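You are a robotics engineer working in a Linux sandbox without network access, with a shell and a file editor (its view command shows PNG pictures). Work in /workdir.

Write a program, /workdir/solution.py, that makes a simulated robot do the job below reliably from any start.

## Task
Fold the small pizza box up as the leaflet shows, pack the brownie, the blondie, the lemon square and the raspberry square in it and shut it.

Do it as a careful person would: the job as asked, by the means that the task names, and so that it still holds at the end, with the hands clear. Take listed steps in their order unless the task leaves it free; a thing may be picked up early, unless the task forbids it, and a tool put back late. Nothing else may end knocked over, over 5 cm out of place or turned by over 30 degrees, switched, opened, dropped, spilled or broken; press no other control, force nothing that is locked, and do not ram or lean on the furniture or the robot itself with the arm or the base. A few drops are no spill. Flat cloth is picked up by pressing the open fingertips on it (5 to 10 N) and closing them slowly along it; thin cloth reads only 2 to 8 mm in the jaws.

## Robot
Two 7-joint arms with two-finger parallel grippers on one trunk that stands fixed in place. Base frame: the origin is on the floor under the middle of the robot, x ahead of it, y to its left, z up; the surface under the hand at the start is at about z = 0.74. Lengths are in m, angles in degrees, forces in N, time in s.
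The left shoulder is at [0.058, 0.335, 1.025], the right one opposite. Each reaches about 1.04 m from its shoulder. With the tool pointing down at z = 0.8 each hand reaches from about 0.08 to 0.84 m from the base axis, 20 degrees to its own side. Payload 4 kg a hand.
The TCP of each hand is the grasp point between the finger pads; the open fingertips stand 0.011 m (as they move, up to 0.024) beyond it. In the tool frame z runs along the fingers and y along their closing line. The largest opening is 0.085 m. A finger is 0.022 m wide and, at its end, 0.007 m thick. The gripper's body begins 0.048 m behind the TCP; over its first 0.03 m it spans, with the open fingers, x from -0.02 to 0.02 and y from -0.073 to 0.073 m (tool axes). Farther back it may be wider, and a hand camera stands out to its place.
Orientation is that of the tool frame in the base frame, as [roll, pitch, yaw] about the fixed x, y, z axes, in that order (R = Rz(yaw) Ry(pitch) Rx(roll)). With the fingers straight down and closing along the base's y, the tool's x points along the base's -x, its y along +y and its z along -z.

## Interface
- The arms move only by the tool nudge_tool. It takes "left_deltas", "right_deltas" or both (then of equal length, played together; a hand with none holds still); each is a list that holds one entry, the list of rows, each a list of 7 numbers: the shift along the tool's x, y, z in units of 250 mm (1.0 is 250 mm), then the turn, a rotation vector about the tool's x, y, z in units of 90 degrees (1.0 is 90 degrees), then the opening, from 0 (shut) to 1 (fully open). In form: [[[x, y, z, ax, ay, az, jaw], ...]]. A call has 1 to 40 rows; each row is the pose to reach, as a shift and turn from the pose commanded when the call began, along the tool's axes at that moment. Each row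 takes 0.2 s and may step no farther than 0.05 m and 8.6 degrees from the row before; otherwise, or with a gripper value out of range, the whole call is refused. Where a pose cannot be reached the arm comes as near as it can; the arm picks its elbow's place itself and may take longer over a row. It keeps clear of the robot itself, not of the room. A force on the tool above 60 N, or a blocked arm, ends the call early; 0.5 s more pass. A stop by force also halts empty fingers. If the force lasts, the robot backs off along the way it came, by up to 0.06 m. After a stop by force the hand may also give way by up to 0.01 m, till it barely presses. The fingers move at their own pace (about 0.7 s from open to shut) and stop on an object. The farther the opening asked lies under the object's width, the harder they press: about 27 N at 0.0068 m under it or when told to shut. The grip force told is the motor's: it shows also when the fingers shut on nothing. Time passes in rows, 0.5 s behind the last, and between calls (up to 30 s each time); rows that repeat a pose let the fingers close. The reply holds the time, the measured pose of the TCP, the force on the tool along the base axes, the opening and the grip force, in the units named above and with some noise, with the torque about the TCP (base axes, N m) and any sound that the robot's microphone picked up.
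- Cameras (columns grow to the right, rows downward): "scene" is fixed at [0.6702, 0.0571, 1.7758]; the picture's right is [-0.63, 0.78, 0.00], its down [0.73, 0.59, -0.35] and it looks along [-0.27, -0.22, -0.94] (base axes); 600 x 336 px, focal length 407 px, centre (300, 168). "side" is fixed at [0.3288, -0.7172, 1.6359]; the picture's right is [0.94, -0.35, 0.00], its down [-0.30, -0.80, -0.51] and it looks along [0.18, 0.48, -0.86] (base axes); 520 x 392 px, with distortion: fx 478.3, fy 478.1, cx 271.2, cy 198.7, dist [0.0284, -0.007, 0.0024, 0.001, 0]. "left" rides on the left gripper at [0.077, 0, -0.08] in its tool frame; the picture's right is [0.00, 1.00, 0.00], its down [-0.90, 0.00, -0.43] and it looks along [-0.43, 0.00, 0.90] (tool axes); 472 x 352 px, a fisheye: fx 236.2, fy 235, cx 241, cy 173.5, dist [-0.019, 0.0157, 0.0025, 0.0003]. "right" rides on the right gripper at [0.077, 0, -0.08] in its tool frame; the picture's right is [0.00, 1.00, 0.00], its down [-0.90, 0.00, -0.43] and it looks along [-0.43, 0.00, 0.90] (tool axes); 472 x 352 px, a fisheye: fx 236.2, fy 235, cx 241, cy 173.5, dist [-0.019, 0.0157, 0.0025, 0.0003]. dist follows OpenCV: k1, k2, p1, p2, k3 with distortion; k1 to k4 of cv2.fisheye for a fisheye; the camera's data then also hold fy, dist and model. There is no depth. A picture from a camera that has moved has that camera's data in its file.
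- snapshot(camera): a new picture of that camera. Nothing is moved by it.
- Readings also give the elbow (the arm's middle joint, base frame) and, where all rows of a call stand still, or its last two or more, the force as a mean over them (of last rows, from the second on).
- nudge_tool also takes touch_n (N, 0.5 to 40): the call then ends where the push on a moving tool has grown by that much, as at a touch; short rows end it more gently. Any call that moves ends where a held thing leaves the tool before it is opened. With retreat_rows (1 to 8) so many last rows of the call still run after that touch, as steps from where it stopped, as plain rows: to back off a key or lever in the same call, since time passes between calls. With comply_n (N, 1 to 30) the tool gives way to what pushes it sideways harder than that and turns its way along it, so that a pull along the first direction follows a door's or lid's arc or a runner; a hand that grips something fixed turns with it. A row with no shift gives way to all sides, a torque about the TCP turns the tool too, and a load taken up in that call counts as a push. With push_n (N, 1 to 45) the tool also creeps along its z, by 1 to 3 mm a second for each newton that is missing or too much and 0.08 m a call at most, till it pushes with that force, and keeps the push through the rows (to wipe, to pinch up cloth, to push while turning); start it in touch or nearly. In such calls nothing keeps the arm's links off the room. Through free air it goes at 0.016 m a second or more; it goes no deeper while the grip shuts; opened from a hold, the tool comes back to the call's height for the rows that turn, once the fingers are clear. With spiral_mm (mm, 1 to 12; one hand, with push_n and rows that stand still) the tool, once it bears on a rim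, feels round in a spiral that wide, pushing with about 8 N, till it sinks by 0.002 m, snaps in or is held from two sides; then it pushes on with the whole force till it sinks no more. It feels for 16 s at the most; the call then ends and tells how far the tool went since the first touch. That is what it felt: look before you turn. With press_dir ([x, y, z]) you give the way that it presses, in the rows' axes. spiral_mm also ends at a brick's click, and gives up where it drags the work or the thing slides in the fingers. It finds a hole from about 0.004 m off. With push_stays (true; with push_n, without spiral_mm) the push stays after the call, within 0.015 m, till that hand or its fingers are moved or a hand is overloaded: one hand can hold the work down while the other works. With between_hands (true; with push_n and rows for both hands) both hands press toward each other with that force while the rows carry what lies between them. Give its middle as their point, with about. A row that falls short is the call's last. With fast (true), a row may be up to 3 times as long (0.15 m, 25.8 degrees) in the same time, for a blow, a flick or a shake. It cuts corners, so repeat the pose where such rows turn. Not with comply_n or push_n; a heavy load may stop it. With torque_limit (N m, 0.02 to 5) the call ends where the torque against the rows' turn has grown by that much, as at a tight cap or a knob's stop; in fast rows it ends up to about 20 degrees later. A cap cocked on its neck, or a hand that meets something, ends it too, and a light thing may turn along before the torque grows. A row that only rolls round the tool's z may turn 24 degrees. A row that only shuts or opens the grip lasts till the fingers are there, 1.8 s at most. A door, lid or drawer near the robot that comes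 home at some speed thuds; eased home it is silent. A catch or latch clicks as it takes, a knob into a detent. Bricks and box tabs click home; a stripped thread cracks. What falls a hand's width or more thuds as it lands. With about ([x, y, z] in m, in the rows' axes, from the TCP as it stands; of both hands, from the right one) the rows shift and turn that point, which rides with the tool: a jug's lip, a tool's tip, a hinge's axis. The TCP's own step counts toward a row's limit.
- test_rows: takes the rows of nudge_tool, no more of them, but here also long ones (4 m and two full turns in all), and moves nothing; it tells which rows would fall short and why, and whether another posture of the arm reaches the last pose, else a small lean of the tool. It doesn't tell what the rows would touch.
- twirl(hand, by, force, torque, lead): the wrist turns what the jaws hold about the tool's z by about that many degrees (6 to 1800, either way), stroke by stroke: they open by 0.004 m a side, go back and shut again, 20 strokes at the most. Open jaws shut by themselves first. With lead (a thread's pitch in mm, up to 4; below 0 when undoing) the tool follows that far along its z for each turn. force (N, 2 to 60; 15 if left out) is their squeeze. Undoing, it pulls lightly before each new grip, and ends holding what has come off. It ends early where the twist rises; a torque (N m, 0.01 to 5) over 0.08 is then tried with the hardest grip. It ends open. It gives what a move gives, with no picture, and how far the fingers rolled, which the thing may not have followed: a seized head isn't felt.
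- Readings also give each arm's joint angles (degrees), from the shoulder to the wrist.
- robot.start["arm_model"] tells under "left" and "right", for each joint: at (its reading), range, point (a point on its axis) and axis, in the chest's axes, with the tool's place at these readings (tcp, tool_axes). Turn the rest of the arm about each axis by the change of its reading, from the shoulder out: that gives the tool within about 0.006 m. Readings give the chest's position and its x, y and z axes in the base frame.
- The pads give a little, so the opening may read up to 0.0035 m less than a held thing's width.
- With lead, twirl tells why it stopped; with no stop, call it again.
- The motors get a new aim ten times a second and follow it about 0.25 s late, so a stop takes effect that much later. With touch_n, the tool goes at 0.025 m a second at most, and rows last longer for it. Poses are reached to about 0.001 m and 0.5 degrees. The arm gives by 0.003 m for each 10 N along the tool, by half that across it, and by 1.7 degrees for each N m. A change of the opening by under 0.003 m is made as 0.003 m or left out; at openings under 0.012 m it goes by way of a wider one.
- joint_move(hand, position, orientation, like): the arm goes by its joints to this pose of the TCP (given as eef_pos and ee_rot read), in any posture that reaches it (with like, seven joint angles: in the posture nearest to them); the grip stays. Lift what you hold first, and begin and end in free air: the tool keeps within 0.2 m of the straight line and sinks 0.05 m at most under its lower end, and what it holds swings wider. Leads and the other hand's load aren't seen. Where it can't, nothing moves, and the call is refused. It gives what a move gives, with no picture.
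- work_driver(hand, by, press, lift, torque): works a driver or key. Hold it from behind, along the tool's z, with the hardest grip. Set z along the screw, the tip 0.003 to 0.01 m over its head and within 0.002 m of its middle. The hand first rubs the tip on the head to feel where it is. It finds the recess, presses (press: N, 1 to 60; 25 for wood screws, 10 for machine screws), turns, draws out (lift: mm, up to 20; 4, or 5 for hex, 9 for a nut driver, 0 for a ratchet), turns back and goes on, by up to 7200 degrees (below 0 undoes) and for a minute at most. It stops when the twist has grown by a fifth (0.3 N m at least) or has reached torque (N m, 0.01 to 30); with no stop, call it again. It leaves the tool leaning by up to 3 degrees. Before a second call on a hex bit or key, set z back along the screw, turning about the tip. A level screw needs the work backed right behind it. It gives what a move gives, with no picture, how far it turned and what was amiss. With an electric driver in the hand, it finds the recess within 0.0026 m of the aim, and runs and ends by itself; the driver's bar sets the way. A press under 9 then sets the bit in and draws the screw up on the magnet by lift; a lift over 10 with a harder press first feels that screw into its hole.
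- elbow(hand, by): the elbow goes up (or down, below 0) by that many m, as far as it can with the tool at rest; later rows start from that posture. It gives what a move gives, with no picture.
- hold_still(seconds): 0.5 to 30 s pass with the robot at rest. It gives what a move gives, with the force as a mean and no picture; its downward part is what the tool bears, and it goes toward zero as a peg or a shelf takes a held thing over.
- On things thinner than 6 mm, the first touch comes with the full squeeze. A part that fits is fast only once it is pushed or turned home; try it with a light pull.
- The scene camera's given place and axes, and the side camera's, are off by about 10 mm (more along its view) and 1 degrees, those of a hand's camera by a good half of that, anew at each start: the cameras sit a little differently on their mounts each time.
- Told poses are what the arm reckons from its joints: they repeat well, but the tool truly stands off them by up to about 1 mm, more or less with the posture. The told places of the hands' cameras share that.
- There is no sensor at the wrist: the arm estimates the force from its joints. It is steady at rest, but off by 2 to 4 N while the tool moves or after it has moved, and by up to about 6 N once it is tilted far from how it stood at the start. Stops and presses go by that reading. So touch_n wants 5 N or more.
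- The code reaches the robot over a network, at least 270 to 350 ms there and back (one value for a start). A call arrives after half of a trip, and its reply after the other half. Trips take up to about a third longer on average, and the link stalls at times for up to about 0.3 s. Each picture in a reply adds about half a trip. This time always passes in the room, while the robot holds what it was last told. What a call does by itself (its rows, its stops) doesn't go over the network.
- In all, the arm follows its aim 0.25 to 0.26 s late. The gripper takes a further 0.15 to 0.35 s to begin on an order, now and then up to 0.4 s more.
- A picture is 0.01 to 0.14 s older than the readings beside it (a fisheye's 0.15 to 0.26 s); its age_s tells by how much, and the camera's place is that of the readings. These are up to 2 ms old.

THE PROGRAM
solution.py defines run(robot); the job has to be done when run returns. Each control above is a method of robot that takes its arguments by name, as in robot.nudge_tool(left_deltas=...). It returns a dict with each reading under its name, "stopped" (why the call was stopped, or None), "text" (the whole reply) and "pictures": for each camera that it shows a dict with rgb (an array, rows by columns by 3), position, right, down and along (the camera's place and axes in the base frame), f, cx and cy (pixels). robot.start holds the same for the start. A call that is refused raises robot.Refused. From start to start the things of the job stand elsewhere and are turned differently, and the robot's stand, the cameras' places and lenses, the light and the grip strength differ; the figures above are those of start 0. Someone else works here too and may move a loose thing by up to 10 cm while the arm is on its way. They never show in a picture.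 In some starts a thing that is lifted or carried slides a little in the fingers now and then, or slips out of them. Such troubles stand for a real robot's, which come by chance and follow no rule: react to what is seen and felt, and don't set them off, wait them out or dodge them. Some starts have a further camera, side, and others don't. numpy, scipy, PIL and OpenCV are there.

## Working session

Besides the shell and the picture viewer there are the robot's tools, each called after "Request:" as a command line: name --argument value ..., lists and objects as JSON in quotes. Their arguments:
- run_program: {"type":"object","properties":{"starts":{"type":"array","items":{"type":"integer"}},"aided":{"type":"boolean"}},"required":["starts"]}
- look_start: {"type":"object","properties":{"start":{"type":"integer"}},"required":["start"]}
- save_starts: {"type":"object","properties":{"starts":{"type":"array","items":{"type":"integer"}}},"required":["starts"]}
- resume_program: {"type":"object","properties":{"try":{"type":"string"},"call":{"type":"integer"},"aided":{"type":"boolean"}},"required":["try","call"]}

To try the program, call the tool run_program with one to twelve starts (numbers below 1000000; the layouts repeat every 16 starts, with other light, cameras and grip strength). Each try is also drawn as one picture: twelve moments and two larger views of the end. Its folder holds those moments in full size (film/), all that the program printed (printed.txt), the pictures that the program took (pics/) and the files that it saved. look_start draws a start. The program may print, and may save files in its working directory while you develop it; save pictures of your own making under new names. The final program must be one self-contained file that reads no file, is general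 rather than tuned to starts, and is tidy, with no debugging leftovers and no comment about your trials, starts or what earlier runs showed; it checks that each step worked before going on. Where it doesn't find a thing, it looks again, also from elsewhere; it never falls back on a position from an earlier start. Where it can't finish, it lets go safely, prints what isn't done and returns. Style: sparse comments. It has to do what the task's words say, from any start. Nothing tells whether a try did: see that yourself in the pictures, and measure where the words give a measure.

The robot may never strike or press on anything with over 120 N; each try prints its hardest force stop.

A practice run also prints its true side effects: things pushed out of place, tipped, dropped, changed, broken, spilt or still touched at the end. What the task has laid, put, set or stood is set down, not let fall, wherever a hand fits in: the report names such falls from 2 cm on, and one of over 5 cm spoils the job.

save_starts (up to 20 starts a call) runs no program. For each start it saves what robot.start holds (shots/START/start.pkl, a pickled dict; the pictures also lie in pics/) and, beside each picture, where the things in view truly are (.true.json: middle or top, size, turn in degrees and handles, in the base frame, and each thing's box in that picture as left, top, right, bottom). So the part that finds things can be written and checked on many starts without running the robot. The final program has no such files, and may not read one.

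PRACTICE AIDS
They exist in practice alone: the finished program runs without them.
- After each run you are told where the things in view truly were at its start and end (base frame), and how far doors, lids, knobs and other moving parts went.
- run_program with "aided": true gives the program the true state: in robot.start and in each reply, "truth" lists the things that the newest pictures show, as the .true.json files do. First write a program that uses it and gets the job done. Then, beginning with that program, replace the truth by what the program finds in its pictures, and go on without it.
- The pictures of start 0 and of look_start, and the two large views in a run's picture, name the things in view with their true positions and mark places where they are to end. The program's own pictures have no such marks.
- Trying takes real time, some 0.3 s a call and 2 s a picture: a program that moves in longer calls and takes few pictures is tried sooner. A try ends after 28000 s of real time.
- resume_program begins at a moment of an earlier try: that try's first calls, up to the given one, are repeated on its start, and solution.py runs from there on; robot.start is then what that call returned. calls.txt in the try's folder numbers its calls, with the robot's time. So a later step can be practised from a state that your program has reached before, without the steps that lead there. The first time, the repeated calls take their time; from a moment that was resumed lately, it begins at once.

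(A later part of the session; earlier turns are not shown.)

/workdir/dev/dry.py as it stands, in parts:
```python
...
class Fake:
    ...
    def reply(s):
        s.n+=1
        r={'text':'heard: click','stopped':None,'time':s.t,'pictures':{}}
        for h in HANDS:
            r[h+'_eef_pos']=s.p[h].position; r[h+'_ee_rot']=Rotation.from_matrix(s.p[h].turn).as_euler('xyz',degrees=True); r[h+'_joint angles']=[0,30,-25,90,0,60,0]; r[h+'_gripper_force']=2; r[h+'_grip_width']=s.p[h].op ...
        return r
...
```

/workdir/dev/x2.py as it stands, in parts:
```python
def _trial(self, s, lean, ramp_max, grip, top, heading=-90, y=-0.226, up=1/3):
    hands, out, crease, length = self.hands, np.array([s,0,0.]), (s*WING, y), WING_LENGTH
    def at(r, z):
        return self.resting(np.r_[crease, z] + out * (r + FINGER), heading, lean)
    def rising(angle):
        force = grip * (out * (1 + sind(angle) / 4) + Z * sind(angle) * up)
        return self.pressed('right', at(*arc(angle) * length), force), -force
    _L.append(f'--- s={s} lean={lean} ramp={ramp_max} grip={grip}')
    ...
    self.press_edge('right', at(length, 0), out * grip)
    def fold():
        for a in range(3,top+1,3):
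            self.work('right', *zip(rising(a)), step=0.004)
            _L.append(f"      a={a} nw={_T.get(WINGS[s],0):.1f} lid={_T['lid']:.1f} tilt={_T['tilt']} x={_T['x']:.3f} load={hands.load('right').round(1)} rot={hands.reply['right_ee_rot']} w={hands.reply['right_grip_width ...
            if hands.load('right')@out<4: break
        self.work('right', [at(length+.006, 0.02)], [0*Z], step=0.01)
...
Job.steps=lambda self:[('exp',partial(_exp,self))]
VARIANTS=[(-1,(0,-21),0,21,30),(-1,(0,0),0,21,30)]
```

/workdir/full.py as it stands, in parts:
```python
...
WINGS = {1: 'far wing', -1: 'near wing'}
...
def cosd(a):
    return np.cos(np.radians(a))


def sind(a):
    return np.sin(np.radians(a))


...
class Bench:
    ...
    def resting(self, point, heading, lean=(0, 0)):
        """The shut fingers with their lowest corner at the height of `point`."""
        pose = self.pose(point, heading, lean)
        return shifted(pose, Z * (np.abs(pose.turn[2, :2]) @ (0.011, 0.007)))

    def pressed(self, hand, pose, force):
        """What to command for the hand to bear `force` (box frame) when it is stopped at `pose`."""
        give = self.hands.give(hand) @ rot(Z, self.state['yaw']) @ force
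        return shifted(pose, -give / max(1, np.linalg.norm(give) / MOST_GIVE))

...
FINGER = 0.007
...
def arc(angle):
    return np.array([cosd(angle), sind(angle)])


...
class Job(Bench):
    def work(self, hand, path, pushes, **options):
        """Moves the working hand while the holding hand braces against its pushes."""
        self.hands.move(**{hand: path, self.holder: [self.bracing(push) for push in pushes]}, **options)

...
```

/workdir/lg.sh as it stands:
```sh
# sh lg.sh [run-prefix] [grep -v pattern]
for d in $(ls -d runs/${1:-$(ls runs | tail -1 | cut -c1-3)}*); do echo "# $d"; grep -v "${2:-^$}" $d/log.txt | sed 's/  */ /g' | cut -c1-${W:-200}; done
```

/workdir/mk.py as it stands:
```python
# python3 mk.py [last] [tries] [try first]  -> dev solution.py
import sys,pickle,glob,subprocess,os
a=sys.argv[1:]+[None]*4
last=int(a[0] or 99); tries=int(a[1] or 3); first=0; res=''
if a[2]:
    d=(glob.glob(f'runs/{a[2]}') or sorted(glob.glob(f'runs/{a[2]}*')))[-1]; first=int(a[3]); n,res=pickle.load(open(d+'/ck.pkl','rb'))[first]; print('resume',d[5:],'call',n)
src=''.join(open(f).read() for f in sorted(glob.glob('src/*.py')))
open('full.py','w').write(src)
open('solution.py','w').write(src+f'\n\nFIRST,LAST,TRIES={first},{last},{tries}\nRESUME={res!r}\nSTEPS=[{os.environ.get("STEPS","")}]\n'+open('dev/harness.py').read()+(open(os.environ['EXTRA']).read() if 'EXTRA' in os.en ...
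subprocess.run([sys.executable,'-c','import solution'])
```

Request:
resume_program --try "055_start1" --call 122 --aided true

```text
start 1: the program ran to its end; ended at 351 s after 28 calls; force stops 0; side effects: none; picture: runs/056_start1/film.png
truly, at the start (base frame, m): small pizza box middle [0.498, -0.172, 0.741], turned -157.0 degrees; brownie middle [0.535, 0.147, 0.762], turned 1.0 degrees; small pizza box inside top [0.499, -0.174, 0.743], turned -157.0 degrees; blondie middle [0.621, 0.144, 0.762], turned -6.0 degrees; lemon square middle [0.538, 0.247, 0.762], turned -4.0 degrees; raspberry square middle [0.624, 0.244, 0.762], turned 3.0 degrees; small pizza box back wall middle [0.544, -0.281, 0.741], turned to -0.0 degrees (shut 90.0, open 0.0); small pizza box left side middle [0.602, -0.129, 0.741], turned to 0.0 degrees (shut 90.0, open 0.0); small pizza box right side middle [0.395, -0.216, 0.741], turned to 0.0 degrees (shut 90.0, open 0.0); small pizza box front wall middle [0.453, -0.064, 0.741], turned to -0.0 degrees (shut 90.0, open 0.0); small pizza box left back ear middle [0.647, -0.237, 0.741], turned to 0.0 degrees (shut 90.0, open 0.0); small pizza box right back ear middle [0.44, -0.323, 0.741], turned to 0.0 degrees (shut 90.0, open 0.0); small pizza box wall top middle [0.442, -0.038, 0.741], turned to -0.0 degrees (shut 90.0, open 0.0); small pizza box left front ear middle [0.556, -0.021, 0.741], turned to -0.0 degrees (shut 90.0, open 0.0); cooling board middle [0.579, 0.195, 0.745], turned -2.0 degrees; small pizza box right front ear middle [0.35, -0.107, 0.741], turned to -0.0 degrees (shut 90.0, open 0.0)
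truly, at the end (base frame, m): small pizza box middle [0.491, -0.139, 0.742], turned -176.0 degrees; brownie middle [0.535, 0.147, 0.762], turned 1.0 degrees; small pizza box inside top [0.491, -0.141, 0.743], turned -176.0 degrees; blondie middle [0.621, 0.144, 0.762], turned -6.0 degrees; lemon square middle [0.538, 0.247, 0.762], turned -4.0 degrees; raspberry square middle [0.624, 0.244, 0.762], turned 3.0 degrees; small pizza box left lid wing middle [0.585, -0.366, 0.761], turned to 102.1 degrees (shut 90.0, open 0.0); small pizza box right lid wing middle [0.406, -0.378, 0.745], turned to 10.8 degrees (shut 90.0, open 0.0); small pizza box lid middle [0.507, -0.368, 0.741], turned to 0.0 degrees (shut 90.0, open 0.0); small pizza box right back ear middle [0.395, -0.256, 0.768], turned to -41.9 degrees (shut 90.0, open 0.0); small pizza box left back ear middle [0.601, -0.243, 0.768], turned to -37.0 degrees (shut 90.0, open 0.0); small pizza box back wall middle [0.499, -0.256, 0.742], turned to -0.0 degrees (shut 90.0, open 0.0); small pizza box lid flap middle [0.515, -0.475, 0.742], turned to 0.1 degrees (shut 90.0, open 0.0); small pizza box right side middle [0.407, -0.145, 0.767], turned to 94.7 degrees (shut 90.0, open 0.0); small pizza box left side middle [0.576, -0.133, 0.767], turned to 93.3 degrees (shut 90.0, open 0.0); small pizza box right front ear middle [0.379, -0.037, 0.769], turned to -41.9 degrees (shut 90.0, open 0.0)
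truly, parts that move: small pizza box back wall turns from 90 (shut) to 0 (open) degrees: -0 at the start, -0.1 to -0 on the way, -0 at the end; small pizza box left side turns from 90 (shut) to 0 (open) degrees: 0 at the start, 0 to 157.8 on the way, 93.3 at the end; small pizza box right side turns from 90 (shut) to 0 (open) degrees: 0 at the start, 0 to 159.6 on the way, 94.7 at the end; small pizza box front wall turns from 90 (shut) to 0 (open) degrees: -0 at the start, -0 to -0 on the way, 0 at the end; small pizza box left back ear turns from 90 (shut) to 0 (open) degrees: 0 at the start, -68.5 to 0 on the way, -37 at the end; small pizza box right back ear turns from 90 (shut) to 0 (open) degrees: 0 at the start, -74.5 to 0 on the way, -41.9 at the end; small pizza box wall top turns from 90 (shut) to 0 (open) degrees: -0 at the start, -0 to -0 on the way, -0 at the end; small pizza box left front ear turns from 90 (shut) to 0 (open) degrees: -0 at the start, -68.5 to -0 on the way, -37 at the end
The box is folded, packed and shut.
```

```bash
cd /workdir; sh lg.sh 056 | sed 's/^\[[0-9]*\] [0-9]*s//' | cut -c1-150
```

```text
# runs/056_start1
--- s=-1 lean=(0, -21) ramp=0 grip=21
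 press_edge L[0,2,28] hz=1.7 tip=-139.0,-223.5,5.4 
 press_edge L[8,2,24] R[-16,-1,6] hz=1.7 tip=-130.7,-225.5,-0.2 
 press_edge L[8,2,24] R[-19,-2,4] hz=1.7 tip=-130.2,-225.5,-0.4 
 fold L[8,2,24] R[-18,-3,0] hz=1.7 tip=-129.5,-225.6,2.1 nw=3
 a=3 nw=3.4 lid=0.1 tilt=0 x=0.490 load=[-19.2 -3.7 -0.2] rot=[178.2, 21.1, -86.9] w=0.0
 fold L[8,1,24] R[-19,-2,0] hz=1.7 tip=-129.0,-225.7,3.7 nw=6
 a=6 nw=5.5 lid=0.1 tilt=0 x=0.490 load=[-18.7 -3.9 -1.7] rot=[178.2, 21.1, -86.9] w=0.0
 fold L[9,1,24] R[-19,-2,1] hz=1.7 tip=-128.4,-225.6,5.8 nw=8
 a=9 nw=8.5 lid=0.1 tilt=0 x=0.490 load=[-18.3 -3.6 -1.8] rot=[178.2, 21.1, -86.9] w=0.0
 fold L[9,1,24] R[-19,-2,1] hz=1.7 tip=-127.9,-225.7,8.5 nw=12
 a=12 nw=12.1 lid=0.1 tilt=0 x=0.490 load=[-18.6 -3.6 -0. ] rot=[178.2, 21.1, -86.9] w=0.0
 fold L[10,1,23] R[-20,-2,1] hz=1.7 tip=-127.6,-225.7,9.9 nw=14
 a=15 nw=14.0 lid=0.1 tilt=0 x=0.490 load=[-18.9 -3.9 -1.7] rot=[178.2, 21.1, -86.9] w=0.0
 fold L[10,1,23] hz=1.7 tip=-115.2,-226.9,15.4 nw=1
 a=18 nw=1.4 lid=0.1 tilt=0 x=0.490 load=[0.1 0.3 3.2] rot=[-179.9, 20.8, -86.2] w=0.0
 fold L[1,1,28] hz=1.7 tip=-135.4,-223.3,20.1 
--- s=-1 lean=(0, 0) ramp=0 grip=21
 press_edge L[1,1,28] hz=1.7 tip=-136.5,-224.7,4.7 
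 press_edge L[9,1,24] R[-17,0,6] hz=1.7 tip=-129.6,-225.2,-0.2 
 press_edge L[9,1,24] R[-18,0,1] hz=1.7 tip=-129.2,-225.3,-0.3 
 fold L[9,1,23] R[-18,-1,-2] hz=1.7 tip=-129.3,-225.3,1.1 x=0.491 nw=3
 a=3 nw=3.4 lid=0.0 tilt=0 x=0.491 load=[-18.5 -4.1 -2.6] rot=[177.8, 0.1, -86.2] w=0.0
 fold L[9,1,23] R[-17,-1,-2] hz=1.7 tip=-129.1,-225.4,3.6 nw=7
 a=6 nw=6.7 lid=0.0 tilt=0 x=0.491 load=[-18.9 -4.4 -1.5] rot=[177.8, 0.1, -86.1] w=0.0
 fold L[10,1,23] R[-17,0,-2] hz=1.7 tip=-128.7,-225.0,5.4 nw=9
 a=9 nw=9.2 lid=0.0 tilt=0 x=0.491 load=[-18.9 -3.8 -2.3] rot=[177.8, 0.2, -86.1] w=0.0
 fold L[10,1,23] R[-16,-1,-1] hz=1.7 tip=-127.9,-225.3,7.9 nw=13
 a=12 nw=12.6 lid=0.0 tilt=0 x=0.491 load=[-18.5 -4.2 -1.4] rot=[177.8, 0.1, -86.2] w=0.0
 fold L[10,1,23] R[-16,-2,-2] hz=1.7 tip=-127.6,-225.6,9.2 nw=15
 a=15 nw=14.8 lid=0.0 tilt=0 x=0.491 load=[-18.6 -4.9 -3.1] rot=[177.8, 0.1, -86.3] w=0.0
 fold L[10,1,23] R[-17,-1,0] hz=1.7 tip=-126.9,-225.6,11.8 nw=18
 a=18 nw=18.2 lid=0.0 tilt=0 x=0.491 load=[-19. -5. -1.6] rot=[177.7, 0.1, -86.3] w=0.0
 fold L[11,1,23] R[-16,-1,1] hz=1.7 tip=-126.3,-225.4,13.5 nw=21
 a=21 nw=20.6 lid=0.0 tilt=0 x=0.491 load=[-19.3 -4.5 -2.2] rot=[177.7, 0.1, -86.3] w=0.0
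 fold L[11,0,22] R[-16,-2,2] hz=1.7 tip=-125.3,-225.4,16.2 nw=25
 a=24 nw=24.7 lid=0.0 tilt=0 x=0.491 load=[-19.6 -4.5 -0.2] rot=[177.8, 0.1, -86.2] w=0.0
 fold L[11,1,23] R[-16,-2,3] hz=1.7 tip=-124.1,-225.3,18.4 nw=28
 a=27 nw=27.8 lid=0.0 tilt=0 x=0.491 load=[-19.7 -4.2 0.5] rot=[177.8, 0.1, -86.2] w=0.0
 fold L[11,1,23] R[-16,-2,4] hz=1.7 tip=-122.9,-225.3,20.5 nw=31
 a=30 nw=31.1 lid=0.0 tilt=0 x=0.491 load=[-19.8 -4.2 1.1] rot=[177.8, 0.1, -86.2] w=0.0
 fold L[2,1,28] hz=1.7 tip=-135.2,-224.9,19.9 nw=11
 withdraw 
END yaw=4 tilt=0 nbe=-42 ns=95 bw=-0 nw=11 nfe=-42 lid=0 fw=0 wt=-0 fbe=-37 iw=-0 fs=93 ffe=-37 flap=0 fw=102 last=-1 t=351 cpu=1
```

```bash
cd /workdir; python3 - <<'E'
s=open('dev/x2.py').read()
s=s.replace("""    def fold():
""","""    def fold():
        if ramp_max:
            self.work('right',[self.pressed('right', at(length,0), out*grip+Z*ramp_max)],[-out*grip],step=.004,rest=2)
""").replace("VARIANTS=[(-1,(0,-21),0,21,30),(-1,(0,0),0,21,30)]","VARIANTS=[(-1,(0,-21),25,21,30)]")
s=s.replace("lid={_T['lid']:.1f} tilt={_T['tilt']} ","low={1.5+42.4*sind(_T[WINGS[s]])-1.5*cosd(_T[WINGS[s]]):.1f} ").replace(" rot={hands.reply['right_ee_rot']} w={hands.reply['right_grip_width']}","")
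open('dev/x2.py','w').write(s)
E
EXTRA=dev/x2.py python3 mk.py 17 1 055_start1 10
cat > x2.sh <<'E'
sh lg.sh $1 | sed 's/^\[[0-9]*\] [0-9]*s//' | awk '/^ a=/{print l, $0; l=""; next} {if(l)print l; l=$0}' | cut -c1-170
E
```

```text
resume 055_start1 call 122
```

Request:
resume_program --try "055_start1" --call 122 --aided true

```text
start 1: the program ran to its end; ended at 334 s after 14 calls; force stops 0; side effects: none; picture: runs/057_start1/film.png
truly, at the start (base frame, m): small pizza box middle [0.498, -0.172, 0.741], turned -157.0 degrees; brownie middle [0.535, 0.147, 0.762], turned 1.0 degrees; small pizza box inside top [0.499, -0.174, 0.743], turned -157.0 degrees; blondie middle [0.621, 0.144, 0.762], turned -6.0 degrees; lemon square middle [0.538, 0.247, 0.762], turned -4.0 degrees; raspberry square middle [0.624, 0.244, 0.762], turned 3.0 degrees; small pizza box back wall middle [0.544, -0.281, 0.741], turned to -0.0 degrees (shut 90.0, open 0.0); small pizza box left side middle [0.602, -0.129, 0.741], turned to 0.0 degrees (shut 90.0, open 0.0); small pizza box right side middle [0.395, -0.216, 0.741], turned to 0.0 degrees (shut 90.0, open 0.0); small pizza box front wall middle [0.453, -0.064, 0.741], turned to -0.0 degrees (shut 90.0, open 0.0); small pizza box left back ear middle [0.647, -0.237, 0.741], turned to 0.0 degrees (shut 90.0, open 0.0); small pizza box right back ear middle [0.44, -0.323, 0.741], turned to 0.0 degrees (shut 90.0, open 0.0); small pizza box wall top middle [0.442, -0.038, 0.741], turned to -0.0 degrees (shut 90.0, open 0.0); small pizza box left front ear middle [0.556, -0.021, 0.741], turned to -0.0 degrees (shut 90.0, open 0.0); cooling board middle [0.579, 0.195, 0.745], turned -2.0 degrees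; small pizza box right front ear middle [0.35, -0.107, 0.741], turned to -0.0 degrees (shut 90.0, open 0.0)
truly, at the end (base frame, m): small pizza box middle [0.49, -0.139, 0.742], turned -176.0 degrees; brownie middle [0.535, 0.147, 0.762], turned 1.0 degrees; small pizza box inside top [0.49, -0.14, 0.743], turned -176.0 degrees; blondie middle [0.621, 0.144, 0.762], turned -6.0 degrees; lemon square middle [0.538, 0.247, 0.762], turned -4.0 degrees; raspberry square middle [0.624, 0.244, 0.762], turned 3.0 degrees; small pizza box left lid wing middle [0.583, -0.365, 0.761], turned to 102.1 degrees (shut 90.0, open 0.0); small pizza box lid middle [0.506, -0.367, 0.741], turned to 0.0 degrees (shut 90.0, open 0.0); small pizza box right lid wing middle [0.404, -0.378, 0.742], turned to 0.9 degrees (shut 90.0, open 0.0); small pizza box right back ear middle [0.394, -0.255, 0.769], turned to -41.9 degrees (shut 90.0, open 0.0); small pizza box left back ear middle [0.599, -0.242, 0.768], turned to -37.0 degrees (shut 90.0, open 0.0); small pizza box back wall middle [0.498, -0.256, 0.742], turned to -0.1 degrees (shut 90.0, open 0.0); small pizza box lid flap middle [0.513, -0.475, 0.742], turned to 0.1 degrees (shut 90.0, open 0.0); small pizza box right side middle [0.406, -0.144, 0.767], turned to 94.7 degrees (shut 90.0, open 0.0); small pizza box left side middle [0.575, -0.133, 0.767], turned to 93.3 degrees (shut 90.0, open 0.0); small pizza box right front ear middle [0.379, -0.036, 0.769], turned to -41.9 degrees (shut 90.0, open 0.0)
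truly, parts that move: small pizza box back wall turns from 90 (shut) to 0 (open) degrees: -0 at the start, -0.1 to -0 on the way, -0.1 at the end; small pizza box left side turns from 90 (shut) to 0 (open) degrees: 0 at the start, 0 to 93.3 on the way, 93.3 at the end; small pizza box right side turns from 90 (shut) to 0 (open) degrees: 0 at the start, 0 to 94.7 on the way, 94.7 at the end; small pizza box front wall turns from 90 (shut) to 0 (open) degrees: -0 at the start, -0 to -0 on the way, 0 at the end; small pizza box left back ear turns from 90 (shut) to 0 (open) degrees: 0 at the start, -37 to 0 on the way, -37 at the end; small pizza box right back ear turns from 90 (shut) to 0 (open) degrees: 0 at the start, -41.9 to 0 on the way, -41.9 at the end; small pizza box wall top turns from 90 (shut) to 0 (open) degrees: -0 at the start, -0 to -0 on the way, -0 at the end; small pizza box left front ear turns from 90 (shut) to 0 (open) degrees: -0 at the start, -0 to -0 on the way, -0 at the end
The box is folded, packed and shut.
```

```bash
cd /workdir; sh x2.sh 057
```

```text
# runs/057_start1
--- s=-1 lean=(0, -21) ramp=25 grip=21
 press_edge L[0,2,29] hz=1.9 tip=-139.0,-224.4,5.0 
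 press_edge L[8,2,24] R[-15,-1,7] hz=1.9 tip=-130.7,-225.1,-0.4 
 press_edge L[8,2,24] R[-18,-2,5] hz=1.9 tip=-130.4,-225.1,-0.3 
 fold L[8,1,24] R[-19,-3,26] hz=1.9 tip=-130.4,-225.0,-0.4 
 fold L[8,1,24] R[-17,-2,1] hz=1.9 tip=-129.8,-225.3,1.4 nw=3  a=3 nw=2.7 low=2.0 x=0.490 load=[-19.5 -3.5 -1.8]
 fold L[8,2,24] R[-17,-2,2] hz=1.9 tip=-129.1,-225.4,3.9 nw=6  a=6 nw=5.9 low=4.4 x=0.490 load=[-18.9 -3.5 -0.8]
 fold L[8,1,24] R[-17,-1,0] hz=1.9 tip=-128.8,-225.3,6.3 nw=9  a=9 nw=9.1 low=6.7 x=0.490 load=[-19.4 -3.4 -0.2]
 fold L[9,2,24] R[-17,-1,0] hz=1.9 tip=-128.2,-225.1,7.6 nw=11  a=12 nw=11.1 low=8.2 x=0.490 load=[-18.7 -3. -2.1]
 fold L[8,1,24] R[-18,-2,-1] hz=1.9 tip=-128.0,-225.2,9.7 nw=14  a=15 nw=13.9 low=10.2 x=0.490 load=[-19.6 -3.5 -1.8]
 fold L[8,2,24] hz=1.9 tip=-115.4,-227.3,14.2 nw=1  a=18 nw=0.9 low=0.7 x=0.490 load=[ 0.6 -0.6 -0.1]
 fold L[0,1,29] hz=1.8 tip=-136.0,-223.6,20.4 
 withdraw 
```

```bash
cd /workdir; python3 - <<'E'
s=open('dev/x2.py').read()
s=s.replace("""        if ramp_max:
            self.work('right',[self.pressed('right', at(length,0), out*grip+Z*ramp_max)],[-out*grip],step=.004,rest=2)
""","")
s=s.replace("""    def at(r, z):
        return self.resting(np.r_[crease, z] + out * (r + FINGER), heading, lean)""","""    def at(r, z, a=0):
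        return self.resting(np.r_[crease, z] + out * (r + FINGER), heading, (0,np.interp(a,(0,12),(lean[1],ramp_max))))""")
s=s.replace("at(*arc(angle) * length)","at(*arc(angle) * length, angle)")
s=s.replace("VARIANTS=[(-1,(0,-21),25,21,30)]","VARIANTS=[(-1,(0,-9),-24,21,30)]")
open('dev/x2.py','w').write(s)
E
EXTRA=dev/x2.py python3 mk.py 17 1 055_start1 10
```

```text
resume 055_start1 call 122
```

Request:
resume_program --try "055_start1" --call 122 --aided true

```text
start 1: the program ran to its end; ended at 332 s after 13 calls; force stops 0; side effects: none; picture: runs/058_start1/film.png
truly, at the start (base frame, m): small pizza box middle [0.498, -0.172, 0.741], turned -157.0 degrees; brownie middle [0.535, 0.147, 0.762], turned 1.0 degrees; small pizza box inside top [0.499, -0.174, 0.743], turned -157.0 degrees; blondie middle [0.621, 0.144, 0.762], turned -6.0 degrees; lemon square middle [0.538, 0.247, 0.762], turned -4.0 degrees; raspberry square middle [0.624, 0.244, 0.762], turned 3.0 degrees; small pizza box back wall middle [0.544, -0.281, 0.741], turned to -0.0 degrees (shut 90.0, open 0.0); small pizza box left side middle [0.602, -0.129, 0.741], turned to 0.0 degrees (shut 90.0, open 0.0); small pizza box right side middle [0.395, -0.216, 0.741], turned to 0.0 degrees (shut 90.0, open 0.0); small pizza box front wall middle [0.453, -0.064, 0.741], turned to -0.0 degrees (shut 90.0, open 0.0); small pizza box left back ear middle [0.647, -0.237, 0.741], turned to 0.0 degrees (shut 90.0, open 0.0); small pizza box right back ear middle [0.44, -0.323, 0.741], turned to 0.0 degrees (shut 90.0, open 0.0); small pizza box wall top middle [0.442, -0.038, 0.741], turned to -0.0 degrees (shut 90.0, open 0.0); small pizza box left front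 ear middle [0.556, -0.021, 0.741], turned to -0.0 degrees (shut 90.0, open 0.0); cooling board middle [0.579, 0.195, 0.745], turned -2.0 degrees; small pizza box right front ear middle [0.35, -0.107, 0.741], turned to -0.0 degrees (shut 90.0, open 0.0)
truly, at the end (base frame, m): small pizza box middle [0.49, -0.139, 0.742], turned -176.0 degrees; brownie middle [0.535, 0.147, 0.762], turned 1.0 degrees; small pizza box inside top [0.491, -0.141, 0.743], turned -176.0 degrees; blondie middle [0.621, 0.144, 0.762], turned -6.0 degrees; lemon square middle [0.538, 0.247, 0.762], turned -4.0 degrees; raspberry square middle [0.624, 0.244, 0.762], turned 3.0 degrees; small pizza box left lid wing middle [0.584, -0.366, 0.761], turned to 102.1 degrees (shut 90.0, open 0.0); small pizza box lid middle [0.506, -0.368, 0.741], turned to 0.0 degrees (shut 90.0, open 0.0); small pizza box right lid wing middle [0.405, -0.378, 0.742], turned to 0.2 degrees (shut 90.0, open 0.0); small pizza box right back ear middle [0.395, -0.255, 0.768], turned to -41.9 degrees (shut 90.0, open 0.0); small pizza box left back ear middle [0.6, -0.243, 0.768], turned to -37.0 degrees (shut 90.0, open 0.0); small pizza box back wall middle [0.499, -0.256, 0.742], turned to -0.0 degrees (shut 90.0, open 0.0); small pizza box lid flap middle [0.514, -0.475, 0.742], turned to 0.1 degrees (shut 90.0, open 0.0); small pizza box right side middle [0.406, -0.145, 0.767], turned to 94.7 degrees (shut 90.0, open 0.0); small pizza box left side middle [0.575, -0.133, 0.767], turned to 93.3 degrees (shut 90.0, open 0.0); small pizza box right front ear middle [0.379, -0.036, 0.769], turned to -41.9 degrees (shut 90.0, open 0.0)
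truly, parts that move: small pizza box back wall turns from 90 (shut) to 0 (open) degrees: -0 at the start, -0.1 to -0 on the way, -0 at the end; small pizza box left side turns from 90 (shut) to 0 (open) degrees: 0 at the start, 0 to 93.3 on the way, 93.3 at the end; small pizza box right side turns from 90 (shut) to 0 (open) degrees: 0 at the start, 0 to 94.7 on the way, 94.7 at the end; small pizza box front wall turns from 90 (shut) to 0 (open) degrees: -0 at the start, -0 to -0 on the way, 0 at the end; small pizza box left back ear turns from 90 (shut) to 0 (open) degrees: 0 at the start, -37 to 0 on the way, -37 at the end; small pizza box right back ear turns from 90 (shut) to 0 (open) degrees: 0 at the start, -41.9 to 0 on the way, -41.9 at the end; small pizza box wall top turns from 90 (shut) to 0 (open) degrees: -0 at the start, -0 to -0 on the way, -0 at the end; small pizza box left front ear turns from 90 (shut) to 0 (open) degrees: -0 at the start, -0 to -0 on the way, -0 at the end
The box is folded, packed and shut.
```

```bash
cd /workdir; sh x2.sh 058
```

```text
# runs/058_start1
--- s=-1 lean=(0, -9) ramp=-24 grip=21
 press_edge L[0,2,29] hz=1.9 tip=-139.0,-224.0,5.2 
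 press_edge L[8,2,24] R[-15,2,9] hz=1.9 tip=-130.9,-224.5,-0.2 
 press_edge L[8,2,24] R[-17,0,7] hz=1.9 tip=-130.6,-224.5,-0.2 
 fold L[8,1,23] R[-17,-3,1] hz=1.7 tip=-128.5,-224.8,2.6 nw=4  a=3 nw=3.9 low=2.9 x=0.490 load=[-18.2 -2.8 0.5]
 fold L[9,1,23] R[-17,0,0] hz=1.7 tip=-128.1,-224.7,3.8   a=6 nw=5.8 low=4.3 x=0.490 load=[-17.5 -2.5 -2. ]
 fold L[9,1,23] R[-17,-1,0] hz=1.7 tip=-128.2,-224.7,5.8 nw=8  a=9 nw=8.3 low=6.1 x=0.490 load=[-18. -2.1 -2.2]
 fold L[9,1,23] R[-17,-1,0] hz=1.7 tip=-127.3,-224.8,8.6 nw=12  a=12 nw=12.0 low=8.8 x=0.490 load=[-18. -2.1 -0.1]
 fold L[9,1,23] R[-17,-1,-2] hz=1.7 tip=-127.0,-224.5,9.9   a=15 nw=13.8 low=10.2 x=0.490 load=[-17.5 -1.4 -1.7]
 fold L[9,1,23] hz=1.7 tip=-116.1,-226.2,14.9 nw=0  a=18 nw=0.2 low=0.1 x=0.490 load=[-0.6 0.9 2.4]
 fold L[1,1,28] hz=1.7 tip=-136.3,-223.6,21.3 
 withdraw 
```

```bash
cd /workdir; wc -l src/*; ls dev
```

```text
  126 src/a_model.py
  206 src/b_view.py
  188 src/c_hands.py
  213 src/d_work.py
  468 src/e_job.py
 1201 total
dry.py
e1.py
e10.py
e11.py
e12.py
e13.py
e14.py
e15.py
e16.py
e17.py
e18.py
e19.py
e2.py
e20.py
e21.py
e22.py
e3.py
e30.py
e4.py
e5.py
e6.py
e7.py
e8.py
e9.py
harness.py
lib.py
mapt.py
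steps.py
stepwise.py
vt.py
x1.py
x2.py
```

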